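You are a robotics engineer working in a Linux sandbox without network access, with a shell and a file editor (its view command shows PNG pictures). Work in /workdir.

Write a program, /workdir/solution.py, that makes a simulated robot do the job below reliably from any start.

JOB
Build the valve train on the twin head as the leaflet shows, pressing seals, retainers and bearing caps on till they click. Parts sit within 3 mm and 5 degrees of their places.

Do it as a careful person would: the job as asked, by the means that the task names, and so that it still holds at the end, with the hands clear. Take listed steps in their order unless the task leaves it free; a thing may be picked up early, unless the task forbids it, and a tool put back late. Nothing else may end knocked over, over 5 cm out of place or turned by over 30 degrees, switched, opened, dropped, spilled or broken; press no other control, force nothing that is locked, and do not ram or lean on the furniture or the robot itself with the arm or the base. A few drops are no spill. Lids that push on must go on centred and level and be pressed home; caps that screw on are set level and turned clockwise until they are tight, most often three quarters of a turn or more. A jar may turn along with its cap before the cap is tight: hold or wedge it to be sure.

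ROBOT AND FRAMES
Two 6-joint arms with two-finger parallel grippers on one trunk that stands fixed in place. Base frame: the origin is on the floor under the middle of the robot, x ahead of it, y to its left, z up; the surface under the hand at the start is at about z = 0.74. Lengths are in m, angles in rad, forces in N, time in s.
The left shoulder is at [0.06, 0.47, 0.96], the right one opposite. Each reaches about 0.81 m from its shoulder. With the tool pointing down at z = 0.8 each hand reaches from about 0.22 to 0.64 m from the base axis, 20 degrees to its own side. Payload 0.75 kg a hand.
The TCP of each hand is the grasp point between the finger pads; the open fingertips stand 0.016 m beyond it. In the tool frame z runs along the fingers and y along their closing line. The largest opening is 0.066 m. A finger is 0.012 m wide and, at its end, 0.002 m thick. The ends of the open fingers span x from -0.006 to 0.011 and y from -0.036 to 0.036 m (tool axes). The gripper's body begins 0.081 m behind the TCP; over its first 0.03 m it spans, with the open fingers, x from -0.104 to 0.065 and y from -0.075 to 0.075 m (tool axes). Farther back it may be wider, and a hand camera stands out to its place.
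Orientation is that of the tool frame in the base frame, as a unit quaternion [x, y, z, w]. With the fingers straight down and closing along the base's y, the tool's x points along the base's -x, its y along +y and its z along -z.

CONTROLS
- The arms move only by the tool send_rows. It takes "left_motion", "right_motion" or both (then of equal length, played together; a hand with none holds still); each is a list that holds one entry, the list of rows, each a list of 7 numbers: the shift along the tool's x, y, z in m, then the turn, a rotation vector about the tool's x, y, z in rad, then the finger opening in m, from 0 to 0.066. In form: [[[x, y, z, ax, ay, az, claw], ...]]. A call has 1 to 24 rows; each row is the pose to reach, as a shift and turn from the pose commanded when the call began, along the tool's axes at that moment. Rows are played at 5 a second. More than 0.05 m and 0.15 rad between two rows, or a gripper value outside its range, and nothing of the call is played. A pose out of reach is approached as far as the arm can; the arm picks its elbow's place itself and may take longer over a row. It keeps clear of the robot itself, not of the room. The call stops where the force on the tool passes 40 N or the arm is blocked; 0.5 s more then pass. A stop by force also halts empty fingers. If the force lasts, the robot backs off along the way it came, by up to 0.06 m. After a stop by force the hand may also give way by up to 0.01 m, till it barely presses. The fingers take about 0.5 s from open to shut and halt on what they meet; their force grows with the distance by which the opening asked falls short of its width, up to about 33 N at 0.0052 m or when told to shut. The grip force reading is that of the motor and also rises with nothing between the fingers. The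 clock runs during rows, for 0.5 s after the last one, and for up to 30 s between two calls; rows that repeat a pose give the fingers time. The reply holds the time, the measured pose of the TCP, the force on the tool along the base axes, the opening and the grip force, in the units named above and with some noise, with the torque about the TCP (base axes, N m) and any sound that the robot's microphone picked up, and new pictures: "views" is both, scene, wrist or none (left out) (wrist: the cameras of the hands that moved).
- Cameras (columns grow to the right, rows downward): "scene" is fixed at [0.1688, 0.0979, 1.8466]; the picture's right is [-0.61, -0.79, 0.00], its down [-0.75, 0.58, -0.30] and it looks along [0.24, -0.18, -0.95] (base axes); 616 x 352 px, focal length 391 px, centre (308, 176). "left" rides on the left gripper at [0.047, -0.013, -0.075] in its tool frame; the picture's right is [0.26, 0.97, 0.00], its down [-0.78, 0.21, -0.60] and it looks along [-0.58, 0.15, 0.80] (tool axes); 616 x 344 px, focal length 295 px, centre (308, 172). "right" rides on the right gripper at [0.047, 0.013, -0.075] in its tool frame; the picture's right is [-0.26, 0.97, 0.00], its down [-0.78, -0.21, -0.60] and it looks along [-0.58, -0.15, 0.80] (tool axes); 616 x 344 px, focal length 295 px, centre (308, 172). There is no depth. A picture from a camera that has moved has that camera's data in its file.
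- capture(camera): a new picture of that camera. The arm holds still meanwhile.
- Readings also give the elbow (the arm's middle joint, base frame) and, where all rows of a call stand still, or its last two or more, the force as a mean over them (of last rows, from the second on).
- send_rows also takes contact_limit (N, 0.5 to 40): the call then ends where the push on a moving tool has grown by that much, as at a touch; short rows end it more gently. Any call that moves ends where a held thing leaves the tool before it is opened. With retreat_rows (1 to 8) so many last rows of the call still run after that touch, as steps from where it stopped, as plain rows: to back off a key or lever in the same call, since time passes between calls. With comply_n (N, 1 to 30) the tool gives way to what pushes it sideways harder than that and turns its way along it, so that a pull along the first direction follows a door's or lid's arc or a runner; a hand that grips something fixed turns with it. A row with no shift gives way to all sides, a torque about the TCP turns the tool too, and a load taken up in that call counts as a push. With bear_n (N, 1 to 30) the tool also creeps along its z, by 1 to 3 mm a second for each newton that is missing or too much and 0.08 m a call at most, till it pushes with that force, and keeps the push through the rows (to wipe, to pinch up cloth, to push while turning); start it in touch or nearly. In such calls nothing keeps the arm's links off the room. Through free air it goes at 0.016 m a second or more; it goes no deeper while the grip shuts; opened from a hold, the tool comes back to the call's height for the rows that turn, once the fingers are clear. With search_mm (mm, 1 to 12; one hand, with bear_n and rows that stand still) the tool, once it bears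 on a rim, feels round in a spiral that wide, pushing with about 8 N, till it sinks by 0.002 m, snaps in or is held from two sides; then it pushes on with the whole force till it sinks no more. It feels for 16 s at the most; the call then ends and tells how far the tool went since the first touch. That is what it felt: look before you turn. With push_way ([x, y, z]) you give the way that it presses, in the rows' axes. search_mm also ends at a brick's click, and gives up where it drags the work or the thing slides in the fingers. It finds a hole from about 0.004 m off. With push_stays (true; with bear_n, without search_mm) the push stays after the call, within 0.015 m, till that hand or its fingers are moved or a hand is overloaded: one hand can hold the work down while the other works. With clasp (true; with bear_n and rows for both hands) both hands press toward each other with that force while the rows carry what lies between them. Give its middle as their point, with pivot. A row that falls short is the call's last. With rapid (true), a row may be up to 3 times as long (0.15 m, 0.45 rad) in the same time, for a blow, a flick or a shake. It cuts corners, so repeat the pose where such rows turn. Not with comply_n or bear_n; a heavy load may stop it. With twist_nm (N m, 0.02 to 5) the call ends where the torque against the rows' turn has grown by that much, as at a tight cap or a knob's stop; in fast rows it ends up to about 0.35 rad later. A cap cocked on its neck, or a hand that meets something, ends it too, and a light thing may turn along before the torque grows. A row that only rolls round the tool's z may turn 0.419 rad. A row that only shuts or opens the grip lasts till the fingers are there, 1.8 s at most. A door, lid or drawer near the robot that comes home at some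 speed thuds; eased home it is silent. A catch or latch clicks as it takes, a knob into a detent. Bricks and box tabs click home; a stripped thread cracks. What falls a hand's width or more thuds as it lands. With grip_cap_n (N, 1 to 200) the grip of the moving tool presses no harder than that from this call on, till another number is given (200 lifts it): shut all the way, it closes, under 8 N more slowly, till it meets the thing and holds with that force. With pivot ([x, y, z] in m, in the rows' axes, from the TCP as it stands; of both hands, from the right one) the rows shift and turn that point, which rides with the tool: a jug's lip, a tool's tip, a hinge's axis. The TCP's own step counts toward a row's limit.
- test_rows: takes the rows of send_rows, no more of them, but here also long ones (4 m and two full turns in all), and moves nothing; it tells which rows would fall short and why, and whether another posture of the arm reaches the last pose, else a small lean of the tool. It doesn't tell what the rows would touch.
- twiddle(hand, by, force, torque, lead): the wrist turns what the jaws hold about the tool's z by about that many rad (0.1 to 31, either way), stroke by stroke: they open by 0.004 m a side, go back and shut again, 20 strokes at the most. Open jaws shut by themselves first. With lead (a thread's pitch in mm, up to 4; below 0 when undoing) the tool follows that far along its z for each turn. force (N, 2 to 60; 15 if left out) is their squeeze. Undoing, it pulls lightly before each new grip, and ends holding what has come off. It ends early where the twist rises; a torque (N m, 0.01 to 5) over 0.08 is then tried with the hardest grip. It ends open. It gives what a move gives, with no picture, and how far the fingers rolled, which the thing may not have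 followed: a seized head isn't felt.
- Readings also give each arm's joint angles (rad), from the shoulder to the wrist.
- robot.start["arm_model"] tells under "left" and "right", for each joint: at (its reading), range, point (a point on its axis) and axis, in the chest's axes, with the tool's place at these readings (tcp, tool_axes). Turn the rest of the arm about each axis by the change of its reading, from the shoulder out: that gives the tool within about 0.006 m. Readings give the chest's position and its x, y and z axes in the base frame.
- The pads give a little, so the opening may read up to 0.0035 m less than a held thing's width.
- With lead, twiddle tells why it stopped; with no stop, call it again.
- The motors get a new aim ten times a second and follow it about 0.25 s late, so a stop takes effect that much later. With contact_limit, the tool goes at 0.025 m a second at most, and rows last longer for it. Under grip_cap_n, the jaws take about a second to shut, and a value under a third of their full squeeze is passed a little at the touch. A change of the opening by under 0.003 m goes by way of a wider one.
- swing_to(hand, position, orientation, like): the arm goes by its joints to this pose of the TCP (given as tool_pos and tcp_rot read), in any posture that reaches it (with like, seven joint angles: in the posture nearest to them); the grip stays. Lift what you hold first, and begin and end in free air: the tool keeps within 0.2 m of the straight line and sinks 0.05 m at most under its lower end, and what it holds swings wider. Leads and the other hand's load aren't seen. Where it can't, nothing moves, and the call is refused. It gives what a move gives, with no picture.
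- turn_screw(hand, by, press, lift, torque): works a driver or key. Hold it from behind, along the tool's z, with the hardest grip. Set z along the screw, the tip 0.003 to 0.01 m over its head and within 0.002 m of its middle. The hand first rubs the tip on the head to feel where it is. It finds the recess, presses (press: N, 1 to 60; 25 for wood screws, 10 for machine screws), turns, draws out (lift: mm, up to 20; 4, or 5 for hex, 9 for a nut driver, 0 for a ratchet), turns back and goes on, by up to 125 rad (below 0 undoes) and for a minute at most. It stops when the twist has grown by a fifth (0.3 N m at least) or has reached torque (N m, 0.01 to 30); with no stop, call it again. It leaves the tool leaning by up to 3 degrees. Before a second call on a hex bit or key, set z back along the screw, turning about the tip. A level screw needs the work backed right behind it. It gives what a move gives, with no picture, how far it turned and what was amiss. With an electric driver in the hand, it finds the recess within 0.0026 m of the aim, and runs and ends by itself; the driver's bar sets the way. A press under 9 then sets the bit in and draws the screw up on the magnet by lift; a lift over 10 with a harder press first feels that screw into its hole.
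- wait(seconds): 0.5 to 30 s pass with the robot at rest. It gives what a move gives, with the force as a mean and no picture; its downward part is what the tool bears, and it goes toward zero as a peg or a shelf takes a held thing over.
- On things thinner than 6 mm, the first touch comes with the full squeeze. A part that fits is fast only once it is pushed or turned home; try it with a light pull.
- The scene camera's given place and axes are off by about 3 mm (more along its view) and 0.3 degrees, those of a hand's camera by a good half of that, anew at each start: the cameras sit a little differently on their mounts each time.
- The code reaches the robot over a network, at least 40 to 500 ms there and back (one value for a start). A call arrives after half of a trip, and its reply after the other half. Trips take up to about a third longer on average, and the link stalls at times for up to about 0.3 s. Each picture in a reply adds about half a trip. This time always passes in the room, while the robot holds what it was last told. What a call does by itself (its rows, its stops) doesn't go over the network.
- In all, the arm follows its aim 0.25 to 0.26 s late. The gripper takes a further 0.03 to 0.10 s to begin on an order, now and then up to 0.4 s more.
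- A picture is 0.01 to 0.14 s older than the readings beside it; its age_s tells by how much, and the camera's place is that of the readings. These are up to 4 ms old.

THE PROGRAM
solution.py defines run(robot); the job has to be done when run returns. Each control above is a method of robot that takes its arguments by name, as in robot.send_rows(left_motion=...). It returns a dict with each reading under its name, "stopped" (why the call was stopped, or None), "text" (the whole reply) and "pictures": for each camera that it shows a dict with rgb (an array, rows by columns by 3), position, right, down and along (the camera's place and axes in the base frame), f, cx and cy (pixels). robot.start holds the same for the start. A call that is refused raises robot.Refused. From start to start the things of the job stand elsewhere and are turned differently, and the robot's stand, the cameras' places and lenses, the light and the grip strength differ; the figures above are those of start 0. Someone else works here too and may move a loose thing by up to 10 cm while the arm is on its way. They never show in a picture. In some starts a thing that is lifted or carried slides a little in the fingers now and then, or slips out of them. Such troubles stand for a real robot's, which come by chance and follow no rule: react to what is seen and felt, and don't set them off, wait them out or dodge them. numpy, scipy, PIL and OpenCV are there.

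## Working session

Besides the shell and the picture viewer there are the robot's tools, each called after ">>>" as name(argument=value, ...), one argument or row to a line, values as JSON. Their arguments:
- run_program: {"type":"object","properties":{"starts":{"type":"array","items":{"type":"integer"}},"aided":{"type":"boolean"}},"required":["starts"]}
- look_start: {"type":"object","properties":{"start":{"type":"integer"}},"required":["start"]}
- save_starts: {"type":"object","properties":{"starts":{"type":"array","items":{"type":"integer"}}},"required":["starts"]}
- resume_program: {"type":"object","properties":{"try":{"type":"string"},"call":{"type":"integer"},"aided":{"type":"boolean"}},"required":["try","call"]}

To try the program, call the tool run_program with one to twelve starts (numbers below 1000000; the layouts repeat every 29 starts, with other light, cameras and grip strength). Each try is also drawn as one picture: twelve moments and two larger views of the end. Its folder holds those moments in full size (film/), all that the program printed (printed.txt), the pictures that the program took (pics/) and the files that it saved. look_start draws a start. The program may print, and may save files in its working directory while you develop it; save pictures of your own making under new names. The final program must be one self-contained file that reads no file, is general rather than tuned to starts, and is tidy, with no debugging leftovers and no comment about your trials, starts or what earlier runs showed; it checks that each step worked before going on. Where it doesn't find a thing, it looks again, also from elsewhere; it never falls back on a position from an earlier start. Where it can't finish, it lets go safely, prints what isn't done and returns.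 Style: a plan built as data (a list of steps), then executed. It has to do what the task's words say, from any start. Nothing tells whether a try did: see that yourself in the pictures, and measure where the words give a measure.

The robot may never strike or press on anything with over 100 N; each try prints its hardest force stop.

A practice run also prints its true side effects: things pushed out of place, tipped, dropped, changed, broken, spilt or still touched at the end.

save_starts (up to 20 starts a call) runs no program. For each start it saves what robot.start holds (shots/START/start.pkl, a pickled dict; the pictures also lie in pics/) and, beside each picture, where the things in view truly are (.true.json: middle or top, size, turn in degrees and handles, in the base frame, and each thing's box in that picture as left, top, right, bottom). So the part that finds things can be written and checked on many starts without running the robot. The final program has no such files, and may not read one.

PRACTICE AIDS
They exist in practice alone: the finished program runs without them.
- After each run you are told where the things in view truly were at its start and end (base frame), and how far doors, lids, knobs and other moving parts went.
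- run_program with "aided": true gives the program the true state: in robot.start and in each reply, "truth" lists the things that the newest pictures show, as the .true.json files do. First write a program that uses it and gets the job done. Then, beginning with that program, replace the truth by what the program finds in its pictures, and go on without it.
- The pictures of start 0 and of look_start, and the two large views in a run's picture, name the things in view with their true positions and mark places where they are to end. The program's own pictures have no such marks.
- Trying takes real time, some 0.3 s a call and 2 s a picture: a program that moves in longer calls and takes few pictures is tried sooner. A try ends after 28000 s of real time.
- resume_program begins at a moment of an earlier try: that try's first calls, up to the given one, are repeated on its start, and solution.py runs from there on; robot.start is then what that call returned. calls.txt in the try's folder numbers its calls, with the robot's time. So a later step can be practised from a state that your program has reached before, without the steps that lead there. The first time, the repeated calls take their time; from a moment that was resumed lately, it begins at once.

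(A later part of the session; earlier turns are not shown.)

```bash
cd /workdir; ls; ls src dev old; wc -l src/*; cat mk.sh; cmp solution.py old/final_029.py && echo same
```

```text
dev
mk.sh
mkx.sh
old
pics
runs
shots
solution.py
src
start0
v
dev:
an1.py
an2.py
an3.py
an4.py
an5.py
an6.py
an7.py
an8.py
an9.py
ba0.py
body.txt
crop.py
crops.py
ed.py
ends.py
err0.py
exp1.py
exp2.py
exp3.py
exp4.py
exp5.py
exp6.py
exp7.py
finger.py
finger2.py
finger3.py
fric.py
fric2.py
geo.py
hack1.py
hack2.py
hack3.py
headobs.pkl
jq.py
jq2.py
jq3.py
kin.py
layouts.py
lf.py
lobes.py
ls.py
m_body.py
m_head.py
m_head2.py
m_housing.py
m_seal.py
m_small.py
m_spring.py
m_spring2.py
mk_view.py
mont.py
nt.sh
pic.py
pics.py
qs.py
raw.py
rp.py
sc.py
st.py
stops.py
survey.py
survey2.py
sv.py
t1.py
t10.py
t151.py
t2.py
t3.py
t4.py
t5.py
t6.py
t7.py
t8.py
t9.py
t_116.py
t_116b.py
t_221.py
t_ax.py
t_ax2.py
t_ax3.py
t_bur.py
t_cam.py
t_cam2.py
t_cam3.py
t_collar.py
t_conf.py
t_conf2.py
t_leaf.py
t_lobe.py
t_lobe2.py
t_neg.py
t_p2.py
t_ph.py
t_ph2.py
t_plan.py
t_reach.py
t_roll.py
t_seek.py
tr.py
under.py
x2.py
x3.py
xlib.py
zoom.py
zz.py

old:
final_023.py
final_027.py
final_029.py
sol_013.py
src1
src10
src11
src2
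src3
src4
src5
src6
src7
src8
src9

src:
a_base.py
b_edges.py
b_hand.py
c_things.py
d_arm.py
e_space.py
f_head.py
g_world.py
h_find.py
i_place.py
j_carry.py
k_plan.py
   119 src/a_base.py
   369 src/b_edges.py
    49 src/b_hand.py
   295 src/c_things.py
   235 src/d_arm.py
   311 src/e_space.py
    82 src/f_head.py
   109 src/g_world.py
   359 src/h_find.py
   207 src/i_place.py
   432 src/j_carry.py
    63 src/k_plan.py
  2630 total
#!/bin/sh
cd /workdir
if [ "$1" = final ]; then cat src/*.py | grep -v '^ *\(note\|mark\)(' > solution.py
else cat src/*.py dev/x3.py $1 > solution.py; echo 'run=spied(run)' >> solution.py; fi
python -c "import solution"; date
same
```

```bash
cd /workdir; cat src/b_edges.py; cat dev/t151.py; cat dev/rp.py
```

```text
# ---------------------------------------------------------------- wire models

class Shape:
    """Sample points along a thing's edges, and the solids that hide them. Given in mm."""

    def __init__(self, spacing=2.0):
        self.spacing = spacing
        self.points, self.tangents = np.zeros((0, 3)), np.zeros((0, 3))
        self.boxes, self.rods, self.bores, self.flanks = [], [], [], np.zeros((0, 7))

    def _add(self, points, tangents):
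        self.points = np.vstack([self.points, points * MM])
        self.tangents = np.vstack([self.tangents, unit(tangents)])

    def _along(self, a, b):
        n = max(2, int(round(norm(b - a) / self.spacing)))
        return a + np.outer((np.arange(n) + 0.5) / n, b - a)

    def line(self, a, b):
        a, b = np.array(a, float), np.array(b, float)
        points = self._along(a, b)
        self._add(points, np.tile(b - a, (len(points), 1)))

    def rectangle(self, x0, x1, y0, y1, z):
        corners = [(x0, y0, z), (x1, y0, z), (x1, y1, z), (x0, y1, z)]
        for i in range(4):
            self.line(corners[i - 1], corners[i])

    def ring(self, centre, radius, axes=(EX, EY), arc=(0, 360)):
        n = max(10, int(round(radius * (arc[1] - arc[0]) * DEG / self.spacing * 1.3)))
        a = (arc[0] + (np.arange(n) + 0.5) / n * (arc[1] - arc[0]))[:, None] * DEG
        u, v = axes
        self._add(np.array(centre) + radius * (np.cos(a) * u + np.sin(a) * v), np.cos(a) * v - np.sin(a) * u)

    def box(self, x0, x1, y0, y1, z0, z1, edges=""):
        """A solid block; edges names those that show: t(op), b(ottom), u(pright)."""
        self.boxes.append(np.sort([[x0, y0, z0], [x1, y1, z1]], axis=0) * MM)
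        if "t" in edges:
            self.rectangle(x0, x1, y0, y1, z1)
        if "b" in edges:
            self.rectangle(x0, x1, y0, y1, z0)
        if "u" in edges:
            for x in (x0, x1):
                for y in (y0, y1):
                    self.line((x, y, z0), (x, y, z1))

    def rod(self, a, b, radius, edges="s"):
        """A solid cylinder; edges names those that show: s(ides), its ends a and b."""
        a, b = np.array(a, float), np.array(b, float)
        axis = unit(b - a)
        self.rods.append(np.r_[a * MM, axis, norm(b - a) * MM, radius * MM])
        u = unit(np.cross(EY, axis))
        for name, end in (("a", a), ("b", b)):
            if name in edges:
                self.ring(end, radius, (u, np.cross(axis, u)))
        if "s" in edges:
            self.flanks = np.vstack([self.flanks, *(np.r_[point * MM, axis, radius * MM] for point in self._along(a, b))])

    def bore(self, x, radius, z0, z1):
        """An upright hole that can be seen through."""
        self.bores.append(np.array([x, radius, z0, z1]) * MM)
        self.ring((x, 0, z1), radius)

    def outline(self, eye):
        """Edge points and their directions as seen from eye, in the shape's own frame."""
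        across = eye - self.flanks[:, :3]
        across -= self.flanks[:, 3:6] * (across * self.flanks[:, 3:6]).sum(1, keepdims=True)
        seen = np.linalg.norm(across, axis=1) > 1.5 * self.flanks[:, 6]
        across, (spine, axis, radius) = across[seen], np.split(self.flanks[seen], (3, 6), 1)
        sine = radius / np.linalg.norm(across, axis=1, keepdims=True)
        toward, aside = unit(across) * radius * sine, np.cross(axis, unit(across)) * radius * np.sqrt(1 - sine ** 2)
        return np.vstack([self.points, spine + toward + aside, spine + toward - aside]), np.vstack([self.tangents, axis, axis])

    def front(self, points, eye, grow=0.0):
        """How far along the way from each point to the eye (own frame) the last solid ends; -1 where none is met."""
        way = eye - points
        inverse = 1 / np.where(abs(way) < 1e-9, 1e-9, way)
        spans = [(np.zeros((1, len(points))), np.full((1, len(points)), -1.0))]
        if self.boxes:
            boxes = np.array(self.boxes)
            t0 = (boxes[:, None, 0] - grow - points) * inverse
            t1 = (boxes[:, None, 1] + grow - points) * inverse
            spans.append((np.minimum(t0, t1).max(2), np.maximum(t0, t1).min(2)))
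        if self.rods:
            rods = np.array(self.rods)
            axis, length, radius = rods[:, 3:6], rods[:, 6:7], rods[:, 7:8] + grow
            offset = points - rods[:, None, :3]
            h, dh = np.einsum("kni,ki->kn", offset, axis), axis @ way.T
            dh = np.where(abs(dh) < 1e-9, 1e-9, dh)
            a = (way ** 2).sum(1) - dh ** 2 + 1e-12
            b = np.einsum("kni,ni->kn", offset, way) - h * dh
            root = np.sqrt(np.maximum(b * b - a * ((offset ** 2).sum(2) - h * h - radius ** 2), 0))
            t0, t1 = (-grow - h) / dh, (length + grow - h) / dh
            spans.append((np.maximum((-b - root) / a, np.minimum(t0, t1)), np.minimum((root - b) / a, np.maximum(t0, t1))))
        enter, leave = (np.vstack(ends) for ends in zip(*spans))
        last = np.where(np.maximum(enter, 0) < np.minimum(leave, 1), leave, -1).max(0)
        for x, radius, *mouths in self.bores:
            passes = np.array([points + way * np.clip((z - points[:, 2:]) * inverse[:, 2:], 0, 1) for z in mouths])
            last[(np.hypot(passes[..., 0] - x, passes[..., 1]) < radius - grow).all(0)] = -1
        return last

    def distance(self, points):
        """How far each point (own frame) lies outside the solids."""
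        nearest = np.full(len(points), np.inf)
        for low, high in self.boxes:
            nearest = np.minimum(nearest, outside(np.maximum(low - points, points - high)))
        for rod in self.rods:
            offset = points - rod[:3]
            h = offset @ rod[3:6]
            aside = np.sqrt(np.maximum((offset ** 2).sum(1) - h * h, 0))
            nearest = np.minimum(nearest, outside(np.c_[aside - rod[7], np.maximum(-h, h - rod[6])]))
        return nearest

    @cached_property
    def bounds(self):
        corners = [corner for box in self.boxes for corner in box]
        for rod in self.rods:
            width = rod[7] * np.sqrt(np.maximum(1 - rod[3:6] ** 2, 0))
            corners += [end + side * width for end in (rod[:3], rod[:3] + rod[6] * rod[3:6]) for side in (1, -1)]
        return np.min(corners, 0), np.max(corners, 0)


def outside(excess):
    return np.sqrt((np.maximum(excess, 0) ** 2).sum(1)) + np.minimum(excess.max(1), 0)


def hidden(points, eye, bodies, grow=0.0):
    """Which points lie behind or in one of the bodies (shape, pose)."""
    result = np.zeros(len(points), bool)
    for shape, pose in bodies:
        back = pose.inv
        result |= shape.front(back(points), back(eye), grow) >= 0
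    return result


# ---------------------------------------------------------------- pictures

MAT_COLOUR = np.array([100.0, 130.0, 165.0])


def ramp(value, zero, one):
    return np.clip((value - zero) / (one - zero), 0, 1)


def contrast(tone, a, b):
    return (tone[..., a] - tone[..., b]) / (tone[..., a] + tone[..., b] + 20)


# Paints: each turns a picture in nominal light, with so many pixels to the metre, into one that brings something out.

def plain(tone, scale):
    return tone


def lightened(tone, scale):
    return 23 * np.sqrt(tone)


def rubber_edges(tone, scale):
    light = lightened(tone, scale)
    return np.dstack([2.2 * (light[..., 1] - light[..., 2]), 0.8 * light[..., 1]])


def dark(tone, scale):
    return ramp(tone[..., 2], 100, 75)


def bare_mat(tone, scale):
    return ramp(abs(contrast(tone, 2, 0) - 0.23) + abs(contrast(tone, 2, 1) - 0.11), 0.08, 0.05) * (1 - dark(tone, scale))


def rubber(tone, scale):
    return ramp(contrast(tone, 1, 2), -0.06, 0.03) * ramp(contrast(tone, 1, 0), 0.06, 0.14)


def closed_up(image, width):
    size = int(np.clip(width, 3, 35)) | 1
    return cv2.morphologyEx(image, cv2.MORPH_CLOSE, cv2.getStructuringElement(cv2.MORPH_ELLIPSE, (size, size)))


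def coil(tone, scale):
    """The blue of springs, closed up between the coils."""
    return closed_up(ramp(contrast(tone, 2, 1), 0.14, 0.25), 11 * MM * scale)


def wire_edges(tone, scale):
    """The blue of springs, against mat, white and black alike."""
    return 7 * np.clip(tone @ np.float32([0.55, -1, 0.455]), 0, 18)


def coil_edges(tone, scale):
    return closed_up(cv2.GaussianBlur(wire_edges(tone, scale), (0, 0), 0.6), 9 * MM * scale)


def black(tone, scale):
    return ramp(tone[..., 2], 140, 105) * ramp(contrast(tone, 2, 0), 0.23, 0.18) * ramp(contrast(tone, 1, 2), 0.03, 0)


def grey(tone, scale):
    return ramp(contrast(tone, 2, 0), 0.2, 0.14)


def metal(tone, scale):
    return grey(tone, scale) * ramp(tone[..., 1], 75, 105)


def white(tone, scale):
    return grey(tone, scale) * ramp(tone[..., 1], 140, 180)


def brass(tone, scale):
    return ramp(contrast(tone, 0, 2), 0.08, 0.2) * (tone[..., 0] > 0.9 * tone[..., 1])


class View:
    """A picture with its camera's pose (x right, y down, z along)."""

    def __init__(self, picture):
        self.rgb = np.asarray(picture["rgb"], np.uint8)
        self.f = float(picture["f"])
        self.centre = np.array([picture["cx"] - 0.5, picture["cy"] - 0.5])
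        u, _, v = np.linalg.svd(np.array([picture["right"], picture["down"], picture["along"]], float).T)
        self.pose = Pose(picture["position"], u @ v)
        self.covered = np.zeros(self.rgb.shape[:2], np.uint8)
        self.mat = MAT_COLOUR

    def project(self, points):
        local = (np.asarray(points) - self.pose.p) @ self.pose.r
        depth = np.maximum(local[..., 2:], 1e-3)
        return local[..., :2] / depth * self.f + self.centre

    def scale(self, point):
        """Pixels to the metre at a point."""
        return self.f / max((point - self.pose.p) @ self.pose.r[:, 2], 0.02)

    def ray(self, pixels):
        flat = (np.asarray(pixels, float) - self.centre) / self.f
        return np.concatenate([flat, np.ones(flat.shape[:-1] + (1,))], -1) @ self.pose.r.T

    def at_height(self, pixels, z):
        rays = self.ray(pixels)
        return self.pose.p + rays * (z - self.pose.p[2]) / np.minimum(rays[..., 2:], -1e-3)

    def open_at(self, pixels, margin=2):
        """Which pixels lie in the picture and are not behind a finger."""
        h, w = self.covered.shape
        u, v = np.moveaxis(np.rint(np.clip(pixels, -1, 1e4)).astype(int), -1, 0)
        inside = (u >= margin) & (v >= margin) & (u < w - margin) & (v < h - margin)
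        return inside & (self.covered[np.clip(v, 0, h - 1), np.clip(u, 0, w - 1)] == 0)

    def shows(self, points, margin=2):
        return self.open_at(self.project(points), margin)

    def painted(self, paint, scale, low=(0, 0), high=(None, None)):
        tone = self.rgb[low[1]:high[1], low[0]:high[0]] * (MAT_COLOUR / self.mat).astype(np.float32)
        return paint(cv2.GaussianBlur(tone, (0, 0), 0.7), scale)

    def sample(self, pixels, paint, scale):
        """The painted picture at the pixels (rows, ..., 2)."""
        flat, size, margin = pixels.reshape(-1, 2), np.array(self.rgb.shape[1::-1]), 4 + 8 * MM * scale
        low = np.clip(flat.min(0) - margin, 0, size - 2).astype(int)
        image = self.painted(paint, scale, low, np.clip(flat.max(0) + margin, low + 2, size).astype(int))
        places = (pixels - low).astype(np.float32).reshape(len(pixels), -1, 2)
        found = cv2.remap(image, places, None, cv2.INTER_LINEAR, borderMode=cv2.BORDER_REPLICATE)
        return found.reshape(pixels.shape[:-1] + image.shape[2:])

    def balance(self, usual):
        """Takes the mat's colour as the measure of the light; the usual one where little mat shows."""
        pixels = self.rgb[::4, ::4][self.covered[::4, ::4] == 0] + 1.0
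        red, green, blue = pixels.T
        matlike = (blue > 1.35 * red) & (blue < 2.2 * red) & (blue > 1.1 * green) & (blue < 1.5 * green) & (green > 60)
        self.mat = np.median(pixels[matlike], 0) if matlike.sum() > 500 else usual


def edge_profiles(view, pixels, normals, reach, paint, scale):
    """How strong an edge lies across each normal, at whole pixels from -reach to reach."""
    spots = pixels[:, None] + np.arange(-reach - 1, reach + 2)[:, None] * normals[:, None]
    lanes = spots[:, :, None] + np.array([-1, 0, 1])[:, None] * (normals[:, ::-1] * (1, -1))[:, None, None]
    values = view.sample(lanes, paint, scale).reshape(lanes.shape[:3] + (-1,))
    ahead, aside = values[:, 2:] - values[:, :-2], values[:, :, 2] - values[:, :, 0]
    across = np.sqrt(((3 * ahead[:, :, 0] + 10 * ahead[:, :, 1] + 3 * ahead[:, :, 2]) ** 2).mean(2)) / 32
    along = np.sqrt(((3 * aside[:, :-2] + 10 * aside[:, 1:-1] + 3 * aside[:, 2:]) ** 2).mean(2)) / 32
    return across, (along < 0.55 * across + 0.5) & view.open_at(spots[:, 1:-1], 1)


def find_edges(view, pixels, normals, reach, paint, scale, keep=3):
    """The few strongest edges along each normal: their offsets (px) and strengths (0 to 1)."""
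    strength, valid = edge_profiles(view, pixels, normals, reach + 1, paint, scale)
    before, here, after = strength[:, :-2], strength[:, 1:-1], strength[:, 2:]
    peaks = np.where((here >= before) & (here > after) & valid[:, 1:-1] & (here > 2.5), here, 0)
    offsets = np.arange(-reach, reach + 1) + 0.5 * (after - before) / np.maximum(2 * here - before - after, 1e-3)
    best = np.argsort(-peaks, 1)[:, :keep]
    peaks = np.take_along_axis(peaks, best, 1)
    weights = np.minimum(peaks / 12, 1) * np.sqrt(peaks / (peaks[:, :1] + 1e-6))
    return np.where(peaks > 0, np.take_along_axis(offsets, best, 1), 99), weights


def visible_edges(view, bodies, blockers=()):
    """The edge points of the bodies (shape, pose) that the view shows, with their normals in it."""
    eye = view.pose.p
    points, tangents = [], []
    for shape, pose in bodies:
        p, t = shape.outline(pose.inv(eye))
        points.append(pose(p))
        tangents.append(t @ pose.r.T)
    points, tangents = np.vstack(points), np.vstack(tangents)
    keep = view.shows(points, 3)
    points, tangents = points[keep], tangents[keep]
    for group, grow in ((bodies, -0.35 * MM), (blockers, 1.2 * MM)):
        keep = ~hidden(points, eye, group, grow)
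        points, tangents = points[keep], tangents[keep]
    pixels = view.project(points)
    ahead = view.project(points + 0.1 * MM * tangents) - pixels
    normals = unit(ahead)[:, ::-1] * (1, -1)
    heading = np.rint(np.arctan2(normals[:, 1], normals[:, 0]) * 4 / math.pi) % 4
    cells = np.floor(pixels / 2.5) @ (4, 4000) + heading
    keep = np.unique(cells, return_index=True)[1]
    return points[keep], pixels[keep], normals[keep]


def edge_jacobian(view, points, normals, pivot):
    """Pixels along each normal for a shift of the points and a turn about the pivot."""
    local = (points - view.pose.p) @ view.pose.r
    slope = np.c_[normals, -(normals * local[:, :2]).sum(1) / local[:, 2]] * (view.f / local[:, 2:])
    slope = slope @ view.pose.r.T
    return np.c_[slope, np.cross(points - pivot, slope)]


def spread(shift, tilt, spin=None, height=None):
    """The weight matrix of a guess that is good to so many mm and degrees."""
    sigma = np.r_[np.array([shift, shift, shift if height is None else height]) * MM,
                  np.array([tilt, tilt, tilt if spin is None else spin]) * DEG]
    return np.diag(sigma ** -2.0)


class Fit:
    """Where a thing's edges fit best, and how sure that is. share: the part of them that was found, count: how many
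    points that is, evenness: the geometric mean of the shares on all its sides."""

    def __init__(self, pose, hits=(), sides=np.zeros(0, int), weight=np.zeros((6, 6))):
        self.pose, self.weight, self.roll = pose, weight, 0.0
        self.count = float(np.sum(hits))
        self.share = self.count / max(len(hits), 1)
        shares = (np.bincount(sides, hits, 8) + 0.4 * self.share) / (np.bincount(sides, minlength=8) + 1)
        self.evenness = float(np.prod(shares) ** (1 / 8))


def fit_edges(view, shapes, guess, prior, reaches, blockers=(), paint=plain):
    """Moves a rigid group of shapes (shape, pose in the group) till its edges lie on the view's edges."""
    pose = guess
    for reach in reaches:
        points, pixels, normals = visible_edges(view, [(shape, pose @ within) for shape, within in shapes], blockers)
        if len(points) < 6:
            return Fit(pose)
        offsets, strengths = find_edges(view, pixels, normals, reach, paint, view.scale(pose.p))
        rows = edge_jacobian(view, points, normals, pose.p)
        drift, step = pose.step_from(guess), np.zeros(6)
        for scale in np.geomspace(0.7 * reach, max(0.5, 0.15 * reach), 6):
            miss = offsets - (rows @ step)[:, None]
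            votes = strengths * np.exp(-0.5 * (miss / scale) ** 2)
            votes /= (votes.sum(1, keepdims=True) + 0.15) * max(scale, 0.8) ** 2
            weight = rows.T @ (rows * votes.sum(1)[:, None])
            step += np.linalg.solve(weight + prior, rows.T @ (votes * miss).sum(1) - prior @ (drift + step))
        pose = pose.nudged(step)
    hits = (np.minimum(2 * strengths, 1) * np.exp(-0.5 * ((offsets - (rows @ step)[:, None]) / 0.8) ** 2)).max(1)
    sides = np.floor(np.arctan2(*(pixels - view.project(pose.p)).T) * 4 / math.pi).astype(int) % 8
    return Fit(pose, hits, sides, weight)
exec(open('/workdir/dev/rp.py').read())
R=Replay('029_151'); w=R.place.world
print([brief(p) for p in find(RETAINER,R.views,w,4)])
for n in '348l 349l 350l 353l 397l 417l'.split():
    v=R.view(n); part=Part(RETAINER,resting(RETAINER,.419,.242,0,0,float(w.floor(.419,.242))))
    sc,pose=try_posture(RETAINER,[(v,1)],part.pose,.7,[])
    fit=fit_thing(RETAINER,v,pose,spread(4,.7,12,.9),reaches_for(v,pose,3*MM),[])
    px=v.project(on_face(pose,(9,),11))[0]; tone=np.median(v.sample(px,plain,0),0)
    print(n,'score %.2f even %.2f share %.2f colour %.2f'%(sc,fit.evenness,fit.share,likeness(RETAINER,v,pose)[0]),'mat',np.round(v.mat),'tone',np.round(tone),'c20 %.2f c12 %.2f'%(contrast(tone,2,0),contrast(tone,1,2)),np.round(pose.p,3))
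# replay of a final-build run from its pictures
import sys,glob,json,pickle,time,os
sys.path.insert(0,'/workdir'); import solution as S
from solution import *
from PIL import Image
def brief(p): return '%.2f(%.0f,%.0f,%.0f|%.0f)'%(p.score,*(p.middle-(0,0,TABLE))/MM,p.lean/DEG)
cam=lambda p: Pose(np.array(p['position']),np.linalg.svd(np.array([p['right'],p['down'],p['along']]).T)[0]@np.linalg.svd(np.array([p['right'],p['down'],p['along']]).T)[2])
class Replay:
    def __init__(s,run):
        s.dir='/workdir/runs/'+run.replace('_','_start'); s.start=pickle.load(open('/workdir/shots/%s/start.pkl'%run.split('_')[1],'rb'))
        s.place=Workplace(s); s.m={h:tool_pose(s.start,h).inv@cam(s.start['pictures'][h]) for h in HANDS}
        s.files=sorted(f.split('/')[-1][:5].replace('_','') for f in glob.glob(s.dir+'/pics/*_[lr]*.json'))
        c=f'/workdir/v/rp_{run}.pkl'; P=s.place
        names=[n for n in s.files if int(n[:3])>0][:22]
        if os.path.exists(c):
            E,P.world.head=pickle.load(open(c,'rb'))
            for a,e in zip(P.arms,E): a.errors=e
            s.views=[s.view(n) for n in names]
        else:
            s.views=V=[s.view(n) for n in names]; sg=[]
            for v in V:
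                f=find_head(v); sg+=[Sighting(v,f)] if f.share>.5 and f.count>150 else []
            h=calibrate(P.arms,sg)
            for v in V: v.pose=v.arm.pose_at(v.q)@v.arm.mount
            P.world.head=labelled(h,V); pickle.dump(([a.errors for a in P.arms],P.world.head),open(c,'wb'))
        w,V=P.world,s.views
        w.keep_out+=find_leaflet(V,w); b=find(BOARD,V,w,1); print('board',[brief(x) for x in b],[x.pose.yaw/DEG for x in b])
        w.fixtures+=[(BOARD.shape,level(*x.pose.p[:2],TABLE,x.pose.yaw)) for x in b]; w.table=find_table(V,w)
    def view(s,n,gap=OPEN):
        hand=dict(l='left',r='right')[n[-1]]; f=f'{s.dir}/pics/{int(n[:-1]):03d}_{hand}'
        j=json.load(open(f+'.json')); j['rgb']=np.array(Image.open(f+'.png').convert('RGB'))
        a=s.place.arms[HANDS.index(hand)]; a.q=inverse(hand,cam(j)@s.m[hand].inv); a.gap=gap; a.reply={'pictures':{hand:j}}
        return a.look()
```

```bash
cd /workdir; cat src/g_world.py
```

```text
# ---------------------------------------------------------------- what is known of the table

def stand_shape():
    """The robot's own stand."""
    shape = Shape()
    shape.box(-200, 176, -700, 700, 0, 100)
    return shape


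def top_at(x, y, bodies):
    """The height of the table, or of the highest block of the level bodies on it, at these places."""
    height = np.full(np.shape(x), TABLE)
    for shape, pose in bodies:
        c, s = pose.r[:2, 0]
        u, v = c * (x - pose.p[0]) + s * (y - pose.p[1]), c * (y - pose.p[1]) - s * (x - pose.p[0])
        for low, high in shape.boxes:
            inside = (u > low[0]) & (u < high[0]) & (v > low[1]) & (v < high[1])
            height = np.where(inside, np.maximum(height, pose.p[2] + high[2]), height)
    return height


class World:
    def __init__(self):
        self.head = self.table = None
        self.fixtures = []
        self.keep_out = [(stand_shape(), level(0, 0, TABLE))]
        self.parts = []
        self.seated = []
        self.dropped = set()
        self.phantoms = []
        self.misfits = []
        self.failed_grips = []

    def loose(self, kind):
        return [part for part in self.parts if part.kind is kind]

    def on_head(self, part):
        return top_at(*part.middle[:2], [(HEAD, self.head)]) > TABLE

    def belief(self, part):
        """A part's score, lowered where the eye has been deceived, among the head's many edges and in a seated twin."""
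        deceived = sum(kind is part.kind and norm(place - part.middle) < 0.012 for kind, place in self.phantoms)
        on_block = self.floor(*part.middle[:2]) > TABLE + 8 * MM
        ends = self.head.inv(part.pose(part.kind.core(np.array([0.7, 0.7, 0.9]))))
        buried = on_block and any(kind.shape.distance(seat.inv(ends)).min() < -4 * MM for kind, seat in self.seated
                                  if kind is part.kind)
        return part.score * (0.9 ** deceived if part.kind.large else 0.6 ** (deceived + buried) * 0.8 ** on_block)

    def leniency(self, part):
        """Less is asked of the sight of a part that has fallen over: the mat is mirrored in its flanks."""
        return 0.6 if part.lean > UPRIGHT and self.floor(*part.middle[:2]) < TABLE + 8 * MM else 1

    def free_seats(self, kind):
        return [seat for seat in kind.seats if (kind, seat) not in self.seated]

    def seat_under(self, part):
        """The free seat in or just over which a part has lodged, if it has."""
        for seat in self.free_seats(part.kind) if part.kind in self.dropped else ():
            off = part.like(self.head @ seat).step_from(self.head @ seat)
            if norm(off[:2]) < 6 * MM and -4 * MM < off[2] < 25 * MM and norm(off[3:]) < 20 * DEG:
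                return seat
        return None

    def book_seated(self, part, seat):
        self.parts.remove(part)
        self.seated.append((part.kind, seat))
        self.parts = [other for other in self.parts if self.free_seats(other.kind)]

    def assembly(self):
        """The head and what has been seated on it, in the head's frame."""
        return [(HEAD, Pose())] + [(kind.shape, seat) for kind, seat in self.seated]

    def fixed(self):
        return self.fixtures + [(shape, self.head @ seat) for shape, seat in self.assembly() if self.head]

    def bodies(self, without=None):
        return self.fixed() + [(part.kind.shape, part.pose) for part in self.parts if part is not without]

    def obstacles(self, without=None):
        return self.keep_out + self.bodies(without)

    def floor(self, x, y):
        """The height on which something would come to lie at these places."""
        return top_at(x, y, self.fixed())

    def free_spots(self, part, away_from=None):
        """Spots spread over the mat where the part has room, the middle ones first, each with the headings that fit."""
        kind, bodies = part.kind, self.obstacles(without=part)
        grid = np.array([(x, y) for x in np.arange(0.25, 0.6, 0.015) for y in np.arange(-0.45, 0.46, 0.015)])
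        along = np.linspace(-1, 1, 9) * max(kind.size[0] - kind.size[1], 0) / 2
        radius = max(kind.size[1], kind.size[2] * kind.round) / 2
        room = []
        for heading in HEADINGS[:8] if along.any() else HEADINGS[:1]:
            spine = grid[:, None] + along[:, None] * (math.cos(heading), math.sin(heading))
            points = np.concatenate([spine, np.full(spine.shape[:2] + (1,), TABLE + 3 * MM)], 2)
            inside = np.minimum(spine - self.table[0], self.table[1] - spine).min((1, 2))
            room.append(np.minimum(clearance(points, radius, bodies), inside - radius - 0.03))
        room = np.resize(room, (len(HEADINGS), len(grid))).T
        worth = np.minimum(room.max(1), 0.03) - 0.02 * abs(grid[:, 1])
        shunned = 0.14 + kind.size[0] / 2 if away_from else 0.04 * (part.lean < UPRIGHT)
        worth[(room.max(1) < 12 * MM) | (np.linalg.norm(grid - (away_from or part).middle[:2], axis=1) < shunned)] = -1
        spots = []
        while len(spots) < 24 and worth.max() > -1:
            i = worth.argmax()
            spots.append((*grid[i], HEADINGS[room[i] >= 12 * MM]))
            worth[np.linalg.norm(grid - grid[i], axis=1) < 0.09] = -1
        return spots
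```

```bash
cd /workdir; cat src/h_find.py; cat src/k_plan.py
```

```text
# ---------------------------------------------------------------- finding loose things

WHOLE_TABLE = ((0.16, -0.68), (0.80, 0.68))
BACK_OF_TABLE = ((0.50, -0.60), (1.0, 0.45))
OWN_COLOURS = (rubber, coil, black)


class Overview:
    """Views laid together as seen from above: a thing's colour, and the run of edges, at the height of its rim."""

    def __init__(self, looks, views, world, area, highest):
        self.looks, self.cell = looks, max(looks.size.max() / 95, 1.4 * MM)
        x, y = np.meshgrid(*(np.arange(low, high, self.cell) for low, high in zip(*area)), indexing="ij")
        floor = world.floor(x, y)
        self.free = (floor <= highest) & (top_at(x, y, world.keep_out) == TABLE)
        self.points = np.dstack([x, y, np.where(self.free, floor, TABLE) + looks.rim + (looks is CAMSHAFT) * 23 * MM])
        sums = np.zeros(x.shape + (4,), np.float32)
        for view in views:
            coarse = self.points[2::5, 2::5]
            seen = view.shows(coarse, 0) & (np.linalg.norm(coarse - view.pose.p, axis=2) < 0.5)
            seen[seen] = ~hidden(coarse[seen], view.pose.p, [(HEAD, world.head)], -2 * MM)
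            if seen.sum() > 3:
                window = tuple(slice(5 * index.min(), 5 * index.max() + 5) for index in np.nonzero(seen))
                mask = np.pad(seen, (0, 1)).repeat(5, 0).repeat(5, 1)[:len(x), :x.shape[1]]
                sums[window] += self.evidence(view, self.points[window], mask[window])
        sums /= sums[..., 3:] + 0.01
        self.colour, self.edges = sums[..., 0], cv2.GaussianBlur(sums[..., 1:3], (0, 0), 1.0)

    def evidence(self, view, points, mask):
        """Weighted layers: colour, the two parts of the edges' doubled angle, and the weight itself."""
        pixels, distance = view.project(points), np.linalg.norm(points - view.pose.p, axis=2)
        scale = view.f / np.median(distance[mask])
        image = view.sample(pixels, self.looks.edges, scale).reshape(mask.shape + (-1,))
        gy, gx = (cv2.Scharr(image, cv2.CV_32F, dx, 1 - dx).reshape(image.shape) / 32 for dx in (1, 0))
        strength = (gx * gx + gy * gy).mean(2) + 9
        layers = [view.sample(pixels, self.looks.colour, scale), (gx * gx - gy * gy).mean(2) / strength,
                  (2 * gx * gy).mean(2) / strength, np.ones(mask.shape)]
        return np.dstack(layers) * (mask * view.open_at(pixels) * (0.3 / distance) ** 4)[..., None]

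    def outline_match(self, heading):
        """How well the edges follow the thing's rim if it stands at each cell."""
        points, tangents = self.looks.shape.outline(9 * EZ)
        keep = (abs(points[:, 2] - self.looks.rim) < 1.5 * MM + (self.looks is CAMSHAFT) * 6 * MM) & (abs(tangents[:, 2]) < 0.7)
        cells = np.rint(points[keep] @ about_z(heading).T / self.cell).astype(int)[:, :2]
        doubled = 2 * (np.arctan2(tangents[keep, 1], tangents[keep, 0]) + heading)
        half, match = abs(cells).max(), 0
        for layer, part in enumerate((np.cos(doubled), np.sin(doubled))):
            kernel = np.zeros((2 * half + 1,) * 2, np.float32)
            np.add.at(kernel, tuple((cells + half).T), -part / len(cells))
            match = match + cv2.filter2D(self.edges[..., layer], -1, kernel, borderType=cv2.BORDER_CONSTANT)
        return match

    def colour_match(self, heading):
        """How well the colour has the thing's pattern if it stands at each cell."""
        reach = self.looks.size[:2] / 2 + abs(self.looks.middle[:2]) + 6 * MM
        steps = np.arange(-int(norm(reach) / self.cell), int(norm(reach) / self.cell) + 1) * self.cell
        points = np.dstack(np.meshgrid(steps, steps, -0.03, indexing="ij")) @ about_z(heading)
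        near = (abs(points[..., :2]) < reach).all(2)
        own, other = (shape.front(points[near], 9 * EZ) for shape in self.looks.skin)
        kernel = np.zeros(near.shape, np.float32)
        kernel[near] = np.where(own > other, 1 / (own > other).sum(), -1 / (own <= other).sum())
        return cv2.filter2D(self.colour, -1, kernel, borderType=cv2.BORDER_CONSTANT)

    def peaks(self, response, least, count):
        response, found = response * self.free, []
        while len(found) < count and response.max() > least:
            i, j = np.unravel_index(response.argmax(), response.shape)
            found.append((i, j))
            cv2.circle(response, (int(j), int(i)), int(min(0.7 * self.looks.size[1], 0.03) / self.cell), -1, -1)
        return found

    def seeds(self, count):
        """The likeliest places of the thing, each with its heading."""
        looks = self.looks
        if looks.round:
            blur = looks.size[0] / 4 / self.cell
            colour = cv2.GaussianBlur(self.colour, (0, 0), blur)
            rims = [] if looks is SPRING else self.peaks(self.outline_match(0) * (0.15 + ramp(colour, 0, 0.4)), 0.1, count)
            spots = self.peaks(colour - cv2.GaussianBlur(self.colour, (0, 0), 2.5 * blur), 0.07, count)
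            return [(self.points[a], 0) for a in rims + [a for a in spots if all(math.dist(a, b) > 1.3 * blur for b in rims)]]
        best, headings = np.zeros(self.colour.shape), np.zeros(self.colour.shape)
        for heading in np.arange(0, 2 * math.pi / len(looks.spins), 3.5 * self.cell / looks.size.max()):
            match = self.outline_match(heading) + self.colour_match(heading)
            headings[match > best] = heading
            best = np.maximum(best, match)
        return [(self.points[cell], headings[cell]) for cell in self.peaks(best, 0.25, count)]


def likeness(looks, view, pose, blockers=()):
    """How well the view has the thing's colour where the pose puts it, and the shift that would suit better.

    What stands beside the thing may have the same colour, so the colour tells nothing there.
    """
    middle = pose(looks.middle)
    scale, outline = view.scale(middle), view.project(pose(looks.corners))
    low, high = np.clip([outline.min(0) - 2 * MM * scale, outline.max(0) + 2 * MM * scale], 0, view.rgb.shape[1::-1])
    pixels = np.dstack(np.meshgrid(*np.linspace(low, high, 60 if looks.large else 26).T))
    seen = view.sample(pixels, looks.colour, scale)
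    shown = view.open_at(pixels)
    pixels, seen = pixels[shown], seen[shown]
    behind = pose.inv(view.pose.p + view.ray(pixels) * (view.f / scale + norm(looks.size)))
    eye = pose.inv(view.pose.p)
    own, other = (shape.front(behind, eye) for shape in looks.skin)
    expected = own > other
    if expected.sum() < 4:
        return 0.0, np.zeros(3)
    stray, shift = 0, np.zeros(3)
    if looks.colour in OWN_COLOURS:
        foot = view.at_height(pixels, pose(looks.corners)[:, 2].min() + 3 * MM)
        telling = ~hidden(foot, view.pose.p, blockers * looks.round, 1 * MM)
        stray = seen[telling & ~expected & (looks.shape.front(behind, eye, 12 * MM) >= 0)].sum()
        if min(expected @ telling.astype(int), seen @ telling) >= 2:
            centres = [np.average(pixels, 0, telling * weights) for weights in (expected, seen)]
            shift = np.diff(view.at_height(centres, middle[2]), axis=0)[0]
    return seen[expected].sum() / (expected.sum() + stray), shift


def fit_thing(looks, view, guess, prior, reaches, blockers=(), pivot=None):
    """Fits a thing's edges, turning it about its middle or another point of its own."""
    pivot = Pose(looks.middle if pivot is None else pivot)
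    fit = fit_edges(view, [(looks.shape, pivot.inv)], guess @ pivot, prior, reaches, blockers, looks.edges)
    fit.pose = fit.pose @ pivot.inv
    return fit


def reaches_for(view, pose, distance):
    """Ever narrower searches (px) for edges that may be so far off."""
    first = np.clip(distance * view.scale(pose.p), 2, 14)
    return np.rint(np.geomspace(first, 2, 2 + int(first > 5) + int(first > 9))).astype(int)


def best_fit(fits):
    """The fit that explains most; the first one unless another is clearly better."""
    return max(fits, key=lambda fit: fit.share + 0.04 * (fit is fits[0]))


def fit_closely(kind, view, guesses, prior, distance, blockers=(), pivot=None):
    """The best fit to a close view that starts from one of the guesses, turning about the part's middle or a pivot.

    Its pose is as like the first guess as may be; its roll tells how far a camshaft's lobes are turned from there.
    """
    def best(looks, starts):
        return best_fit([fit_thing(looks, view, start, prior, reaches_for(view, start, distance), blockers,
                                   None if pivot is None else start.inv(pivot)) for start in starts])

    fit = best(kind, guesses)
    for looks, alike in kind.closer:
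        fit = best(looks, [fit.pose @ other for other in alike])
    pose = Part(kind, fit.pose).like(guesses[0])
    fit.pose, fit.roll = pose, turn_of(pose.r.T @ fit.pose.r)[0] * (kind is CAMSHAFT)
    return fit


def fit_head(view, world, guess, seat, distance, blockers):
    """Where the head stands in a close view of a seat, by its edges and those of what sits firmly on it."""
    loose = (SPRING.shape, CAMSHAFT.shape)
    shapes = [(shape, seat.inv @ pose) for shape, pose in world.assembly() if shape not in loose]
    blockers = blockers + [(shape, guess @ pose) for shape, pose in world.assembly() if shape in loose]
    starts = [guess @ seat @ Pose(shift) for shift in around(distance, EX, EY)]
    fit = best_fit([fit_edges(view, shapes, start, spread(1.5, 0.4), reaches_for(view, start, distance), blockers)
                    for start in starts])
    note("head", fit.share, fit.count, fit.pose.step_from(starts[0]) / U6)
    mark(view, shapes, fit.pose, blockers)
    return fit.pose @ seat.inv if fit.share > 0.3 else guess


def around(distance, *axes):
    """No shift and, if a single fit can't be trusted to reach so far, shifts each way along the axes."""
    return [np.zeros(3)] + [side * distance * axis for axis in axes for side in (1, -1) if distance > 3 * MM]


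def on_face(pose, radii, height):
    """Rings of points round a part's axis (mm)."""
    circle = np.c_[np.cos(HEADINGS), np.sin(HEADINGS), 0 * HEADINGS]
    return np.array([pose((circle * radius + height * EZ) * MM) for radius in radii])


def shows_seated(view, world, kind, seat):
    """Whether a slanting view shows a part of this kind right down in the seat. It tells little along the line of sight.

    An empty bore has nearly a tappet's outline, but the black retainer shows in it. A camshaft can't lie aside in its
    saddles, but it may ride on a collar.
    """
    head = fit_head(view, world, world.head, seat, 4 * MM, [(kind.shape, world.head @ seat)])
    guesses = [(head @ seat).shifted(height * MM * EZ) for height in (0, 6, 12)]
    blockers = [(shape, head @ pose) for shape, pose in world.assembly()]
    prior, deepest = spread(1, 2, 1, 2), 10 * MM
    if kind is CAMSHAFT:
        aside = np.r_[head.r[:, 1], 0, 0, 0] / (0.1 * MM)
        prior, deepest = spread(2, 2, 0.05, 3) + np.outer(aside, aside), 6 * MM
        guesses += [head @ seat @ Pose(np.array([3 * end, 0, 4.5]) * MM, about_y(-2.3 * end * DEG)) for end in (1, -1)]
    fit = fit_closely(kind, view, guesses, prior, 3 * MM, blockers)
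    ends = kind.middle + kind.size * np.array([(-0.45, 0, 0), (0.45, 0, 0)] if kind.large else [(0, 0, 0.45)])
    off = fit.pose(ends) - guesses[0](ends)
    across = np.linalg.norm(np.cross(off, unit(guesses[0](ends) - view.pose.p)), axis=1).max()
    note("confirm", fit.share, fit.count, across / MM, angle_between(view.pose.p - fit.pose.p, EZ) / DEG, off / MM)
    mark(view, kind, fit.pose, blockers)
    if kind is TAPPET and view.sample(view.project(on_face(fit.pose, (6, 10), 24)), dark, 0).mean() > 0.04:
        return False
    return fit.share > 0.33 and fit.count > 20 and across < (2 if kind is TAPPET else 3.3) * MM and abs(off).max() < deepest


def merit(view, looks, pose, blockers):
    """How much of a thing a view shows, and how finely."""
    points = pose(looks.core(0.8))
    shown = view.shows(points, 3)
    shown[shown] = ~hidden(points[shown], view.pose.p, blockers, -3 * MM)
    return shown.mean() ** 3 / norm(pose.p - view.pose.p) if shown.mean() > 0.45 else 0


def postures(looks, world, spot, heading):
    """Ways in which a thing may rest near a spot: its pose, how far (degrees) it may be tilted further, how usual it is."""
    x, y = spot[:2]
    floor = float(world.floor(x, y))
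    if looks is CAMSHAFT:
        askew = [(26, 7, 4, 0.9), (26, -7, 4, 0.9), (40, 0, 4, 0.9)] * (looks in world.dropped)
        return [(Pose((x, y, TABLE + z * MM), about_z(heading + flip) @ about_y(lean * DEG)), play, usual)
                for z, lean, play, usual in [(30, 0, 1, 1), (16, -3, 1, 1)] + askew for flip in (0, math.pi)]
    ways = [(resting(looks, x, y, heading, 0, floor), 0.7, 1)]
    if looks.large:
        return ways
    floors = world.floor(x + 0.65 * looks.size[0] * np.cos(HEADINGS), y + 0.65 * looks.size[0] * np.sin(HEADINGS))
    if np.ptp(floors) > 3 * MM and looks.round:
        downhill = np.angle(np.exp(1j * HEADINGS[floors < floors.mean()]).sum())
        leans = (18, 36, 65, -65) if looks is SPRING else (18, 36)
        usual = 0.95 if np.ptp(floors) < 8 * MM else 0.75
        ways += [(resting(looks, x, y, downhill, lean * DEG, floors.min()), 6, usual) for lean in leans]
    usual = 1 if looks in (SEAL, SPRING) else 0.9 if looks in world.dropped else 0.6
    headings = HEADINGS[:8] if looks is SPRING else HEADINGS[::2] if looks.round else (heading, heading + math.pi)
    ways += [(resting(looks, x, y, way, math.pi / 2, floor), 3, usual) for way in headings if usual > 0.6]
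    return ways + [(resting(looks, x, y, heading, math.pi, floor), 0.7, usual)] * (looks is not SPRING)


def suits_mat(view, pose):
    """How well a camshaft goes with what shows at and beyond its ends, and beside it: the mat, or the rest under it."""
    def shares(paint, frame, along, across):
        """Of the points of a patch that are in sight, the share that has the paint and the share that has not."""
        pixels = view.project(frame([(x * MM, side * y * MM, 0) for x in along for y in across for side in (1, -1)]))
        seen = view.sample(pixels, paint, 0)[view.open_at(pixels)]
        return np.array([seen.sum(), (1 - seen).sum()]) / (len(seen) + 1)

    sideways = unit(np.cross(view.pose.p - pose.p, pose.r[:, 0]))
    facing = Pose(pose.p, np.c_[pose.r[:, 0], sideways, np.cross(pose.r[:, 0], sideways)])
    # Each patch: its paint, where it lies (mm), and how much it speaks against the pose to have and to lack the paint.
    patches = [(bare_mat, range(-104, -70, 4), (3,), (0.6, 0)), (bare_mat, range(80, 118, 4), (3,), (0.6, 0)),
               (bare_mat, range(-150, -126, 4), (3,), (0, 0.25)), (bare_mat, range(148, 170, 4), (3,), (0, 0.25)),
               (dark, (117, 118), (13, 15, 17), (0, 0.4)), (dark, (-117, -118), (13, 15, 17), (0.3, 0))]
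    doubts = [shares(paint, facing, along, across) @ weights for paint, along, across, weights in patches]
    bare, covered = shares(bare_mat, level(*pose.p[:2], TABLE + 6 * MM, pose.yaw), range(-80, 81, 8), (17,))
    doubts.append(0.37 * ((bare > 0.43 * covered) != (pose.p[2] < TABLE + 23 * MM)))
    return np.prod(1 - np.array(doubts))


def suits_face(view, pose):
    """How well a standing tappet's upper end looks as it should: evenly bright if closed, darker within the rim if open."""
    upright = pose.r[2, 2] > 0
    inner, rim = view.sample(view.project(on_face(pose, (11.3, 14), 24 if upright else 0.6)), plain, 0)[..., 0]
    closed = ramp(np.median(inner / (rim + 1)), 0.62, 0.85)
    if abs(pose.r[2, 2]) < 0.7:
        return 1
    return 0.55 + 0.45 * closed if upright else 1.35 - closed * (0.35 + 0.45 * ramp(view.scale(pose.p), 1200, 1700))


def credit(looks, view, fit, blockers):
    """How surely a fit shows the thing. Bare metal mirrors the mat and looks like much else: its whole outline must show."""
    colour = likeness(looks, view, fit.pose, blockers)[0] / (0.7 if looks.colour is metal else 1)
    edges = fit.evenness if looks in (RETAINER, TAPPET, CAP) else fit.share
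    if looks is CAMSHAFT:
        edges *= 1.7 * suits_mat(view, fit.pose)
    elif looks is TAPPET:
        edges *= suits_face(view, fit.pose)
    elif looks is SEAL or (looks is RETAINER and fit.pose.r[2, 2] < -0.7):
        edges *= 1.25 if looks is SEAL else 1.15
    return edges * min(colour, 1) ** 0.5 * min(fit.count / 12, 1)


def try_posture(looks, views, pose, play, blockers):
    """Fits a posture to each view by itself, the best view last. Returns how well it fits, and the pose."""
    score = total = 0
    for view, weight in views[::-1]:
        fitted = pose
        for _ in range(2 * (looks.round and looks.colour in OWN_COLOURS)):
            fitted = fitted.shifted(np.clip(likeness(looks, view, fitted, blockers)[1], -5 * MM, 5 * MM))
        prior = spread(4, play, 3 if looks.large else 12, 0.8 + play / 5)
        fit = fit_thing(looks, view, fitted, prior, reaches_for(view, pose, max(looks.size) ** 0.5 / 45), blockers)
        score += weight * credit(looks, view, fit, blockers)
        total += weight
    return score / total, fit.pose


def likeliest(parts):
    return max(parts, key=lambda part: part.score)


def identify(looks, views, world, ways, without=None):
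    """The thing in the likeliest of some postures at one spot, with a score from 0 to 1."""
    first = ways[0][0]
    spot = first(looks.middle)
    blockers = [body for body in world.bodies(without) if body[0].distance(body[1].inv(spot[None]))[0] < 0.08]
    views = sorted(((view, merit(view, looks, first, blockers)) for view in views), key=lambda pair: -pair[1])
    views = [pair for pair in views[:2] if pair[1] > 0.4 * views[0][1]]
    if not views:
        return Part(looks, first, 0)
    tried = []
    for pose, play, usual in ways:
        score, pose = try_posture(looks, views, pose, play, blockers)
        tried.append(Part(looks, pose, score * usual))
        if tried[0].score > 0.8:
            break
    best = likeliest(tried)
    if looks.round and 0.2 < best.score < 0.8:
        score, pose = try_posture(looks, views, best.pose, 12, blockers)
        best = likeliest([best, Part(looks, pose, score * 0.8 * ways[tried.index(best)][2])])
    if looks is SPRING and best.lean > math.pi / 2:
        best.pose = best.pose @ looks.end_for_end
    return best


def collides(part, bodies):
    """Whether a part would stand in one of the bodies."""
    core = part.pose(part.kind.core(0.45))
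    return any((shape.distance(pose.inv(core)) < -1.5 * MM).mean() > 0.15 for shape, pose in bodies)


def find_table(views, world):
    """The table's two corners: how far the mat's colour reaches from the head, within the arms' range."""
    x, y = np.meshgrid(np.arange(0.1, 0.7, 5 * MM), np.arange(-0.6, 0.6, 5 * MM), indexing="ij")
    points = np.dstack([x, y, np.full(x.shape, TABLE)])
    shown = np.array([view.shows(points) for view in views]) & (top_at(x, y, world.obstacles()) == TABLE)
    bare = shown * [view.sample(view.project(points), bare_mat, 0) for view in views]
    limits = []
    for places, middle, others in ((x[:, 0], world.head.p[0], (0, 2)), (y[0], world.head.p[1], (0, 1))):
        beyond = np.r_[places[[0, -1]], places[bare.sum(others) <= 0.2 * shown.sum(others)]]
        limits.append((beyond[beyond < middle].max(), beyond[beyond > middle].min()))
    return np.transpose(limits)


def find_leaflet(views, world):
    """The room that the leaflet takes up, if it shows."""
    seeds = Overview(LEAFLET, views, world, BACK_OF_TABLE, TABLE + 8 * MM).seeds(1)
    return [(LEAFLET.shape, level(x, y, TABLE, wrap(2 * heading) / 2)) for (x, y, _), heading in seeds]


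def find(looks, views, world, count, area=WHOLE_TABLE, without=None):
    """Up to so many things of one kind that the views show and the world doesn't know, the likeliest first."""
    fallen = looks in world.dropped
    seeds = Overview(looks, views, world, area, TABLE + (0.2 if fallen else 8 * MM)).seeds(2 * count + 4)
    spots = [postures(looks, world, *seed) for seed in seeds]
    for seat in world.free_seats(looks) if fallen else ():
        if (area[0] < (world.head @ seat).p[:2]).all() and ((world.head @ seat).p[:2] < area[1]).all():
            spots.append([((world.head @ seat).shifted(height * MM * EZ), 3, 0.9) for height in (0, 6, 12, 18)])
    found, bodies = [], world.obstacles(without)
    for part in sorted((identify(looks, views, world, ways, without) for ways in spots), key=world.belief, reverse=True):
        others = [(looks.shape, other.pose) for other in found]
        if part.score > 0.15 and not collides(part, others + bodies * (world.seat_under(part) is None)):
            found.append(part)
    return found[:count]


# ---------------------------------------------------------------- the plan

Step = namedtuple("Step", "kind words")
PLAN = [Step(SEAL, "press the four stem seals on, green side up, till they click"),
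        Step(SPRING, "set the four valve springs over the stems"),
        Step(RETAINER, "press the four spring retainers on till they click"),
        Step(HOUSING, "set the cam housing on its dowels"),
        Step(TAPPET, "put the four tappets in, closed side up"),
        Step(CAMSHAFT, "lay the camshaft in, its sprocket at the label's end"),
        Step(CAP, "press the two bearing caps on till they click")]


def install(place, kind):
    """Fills all seats of a kind, looking again and trying again where need be."""
    world, searches = place.world, [place.look_closer, place.look_everywhere] * len(VARIANTS)
    for _ in range(20 + 6 * len(kind.seats)):
        if not world.free_seats(kind):
            return
        try:
            move = Planner(place.arms, world).next_move(kind) if world.loose(kind) else None
            if move:
                note("==", move.part.kind.name, move.arm.hand, "cost", move.cost, "tilt", move.grip.tilt / DEG, brief(move.part), "to", move.seat.p / MM if move.seat else move.target.p * 100)
                carry_out(place, move)
            elif searches:
                searches.pop(0)(kind)
                place.check_lodged(kind)
            else:
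                break
        except Mishap as mishap:
            print(f"{kind.name}: {mishap}")
            note("MISHAP", mishap)
    if world.free_seats(kind):
        raise Mishap(f"{len(world.free_seats(kind))} of {len(kind.seats)} seats for a {kind.name} are still empty")


def carry_out(place, move):
    carry = Carry(place, move)
    try:
        carry.do()
    except Astray as mishap:
        print(f"{move.part.kind.name}: {mishap}")
        note("ASTRAY", mishap)
        place.seek(move.part, *carry.falls)
        place.check_lodged(move.part.kind)
    except Mishap:
        place.world.failed_grips += [move.grip.grasp(pose) for pose in (move.source, move.target)]
        raise


def run(robot):
    place, steps = Workplace(robot), list(PLAN)
    try:
        place.get_bearings()
        while steps:
            install(place, steps[0].kind)
            print("Done:", steps.pop(0).words)
    except Mishap as mishap:
        print("Giving up:", mishap)
        for step in steps:
            print("Not done:", step.words)
    place.stand_clear()
```

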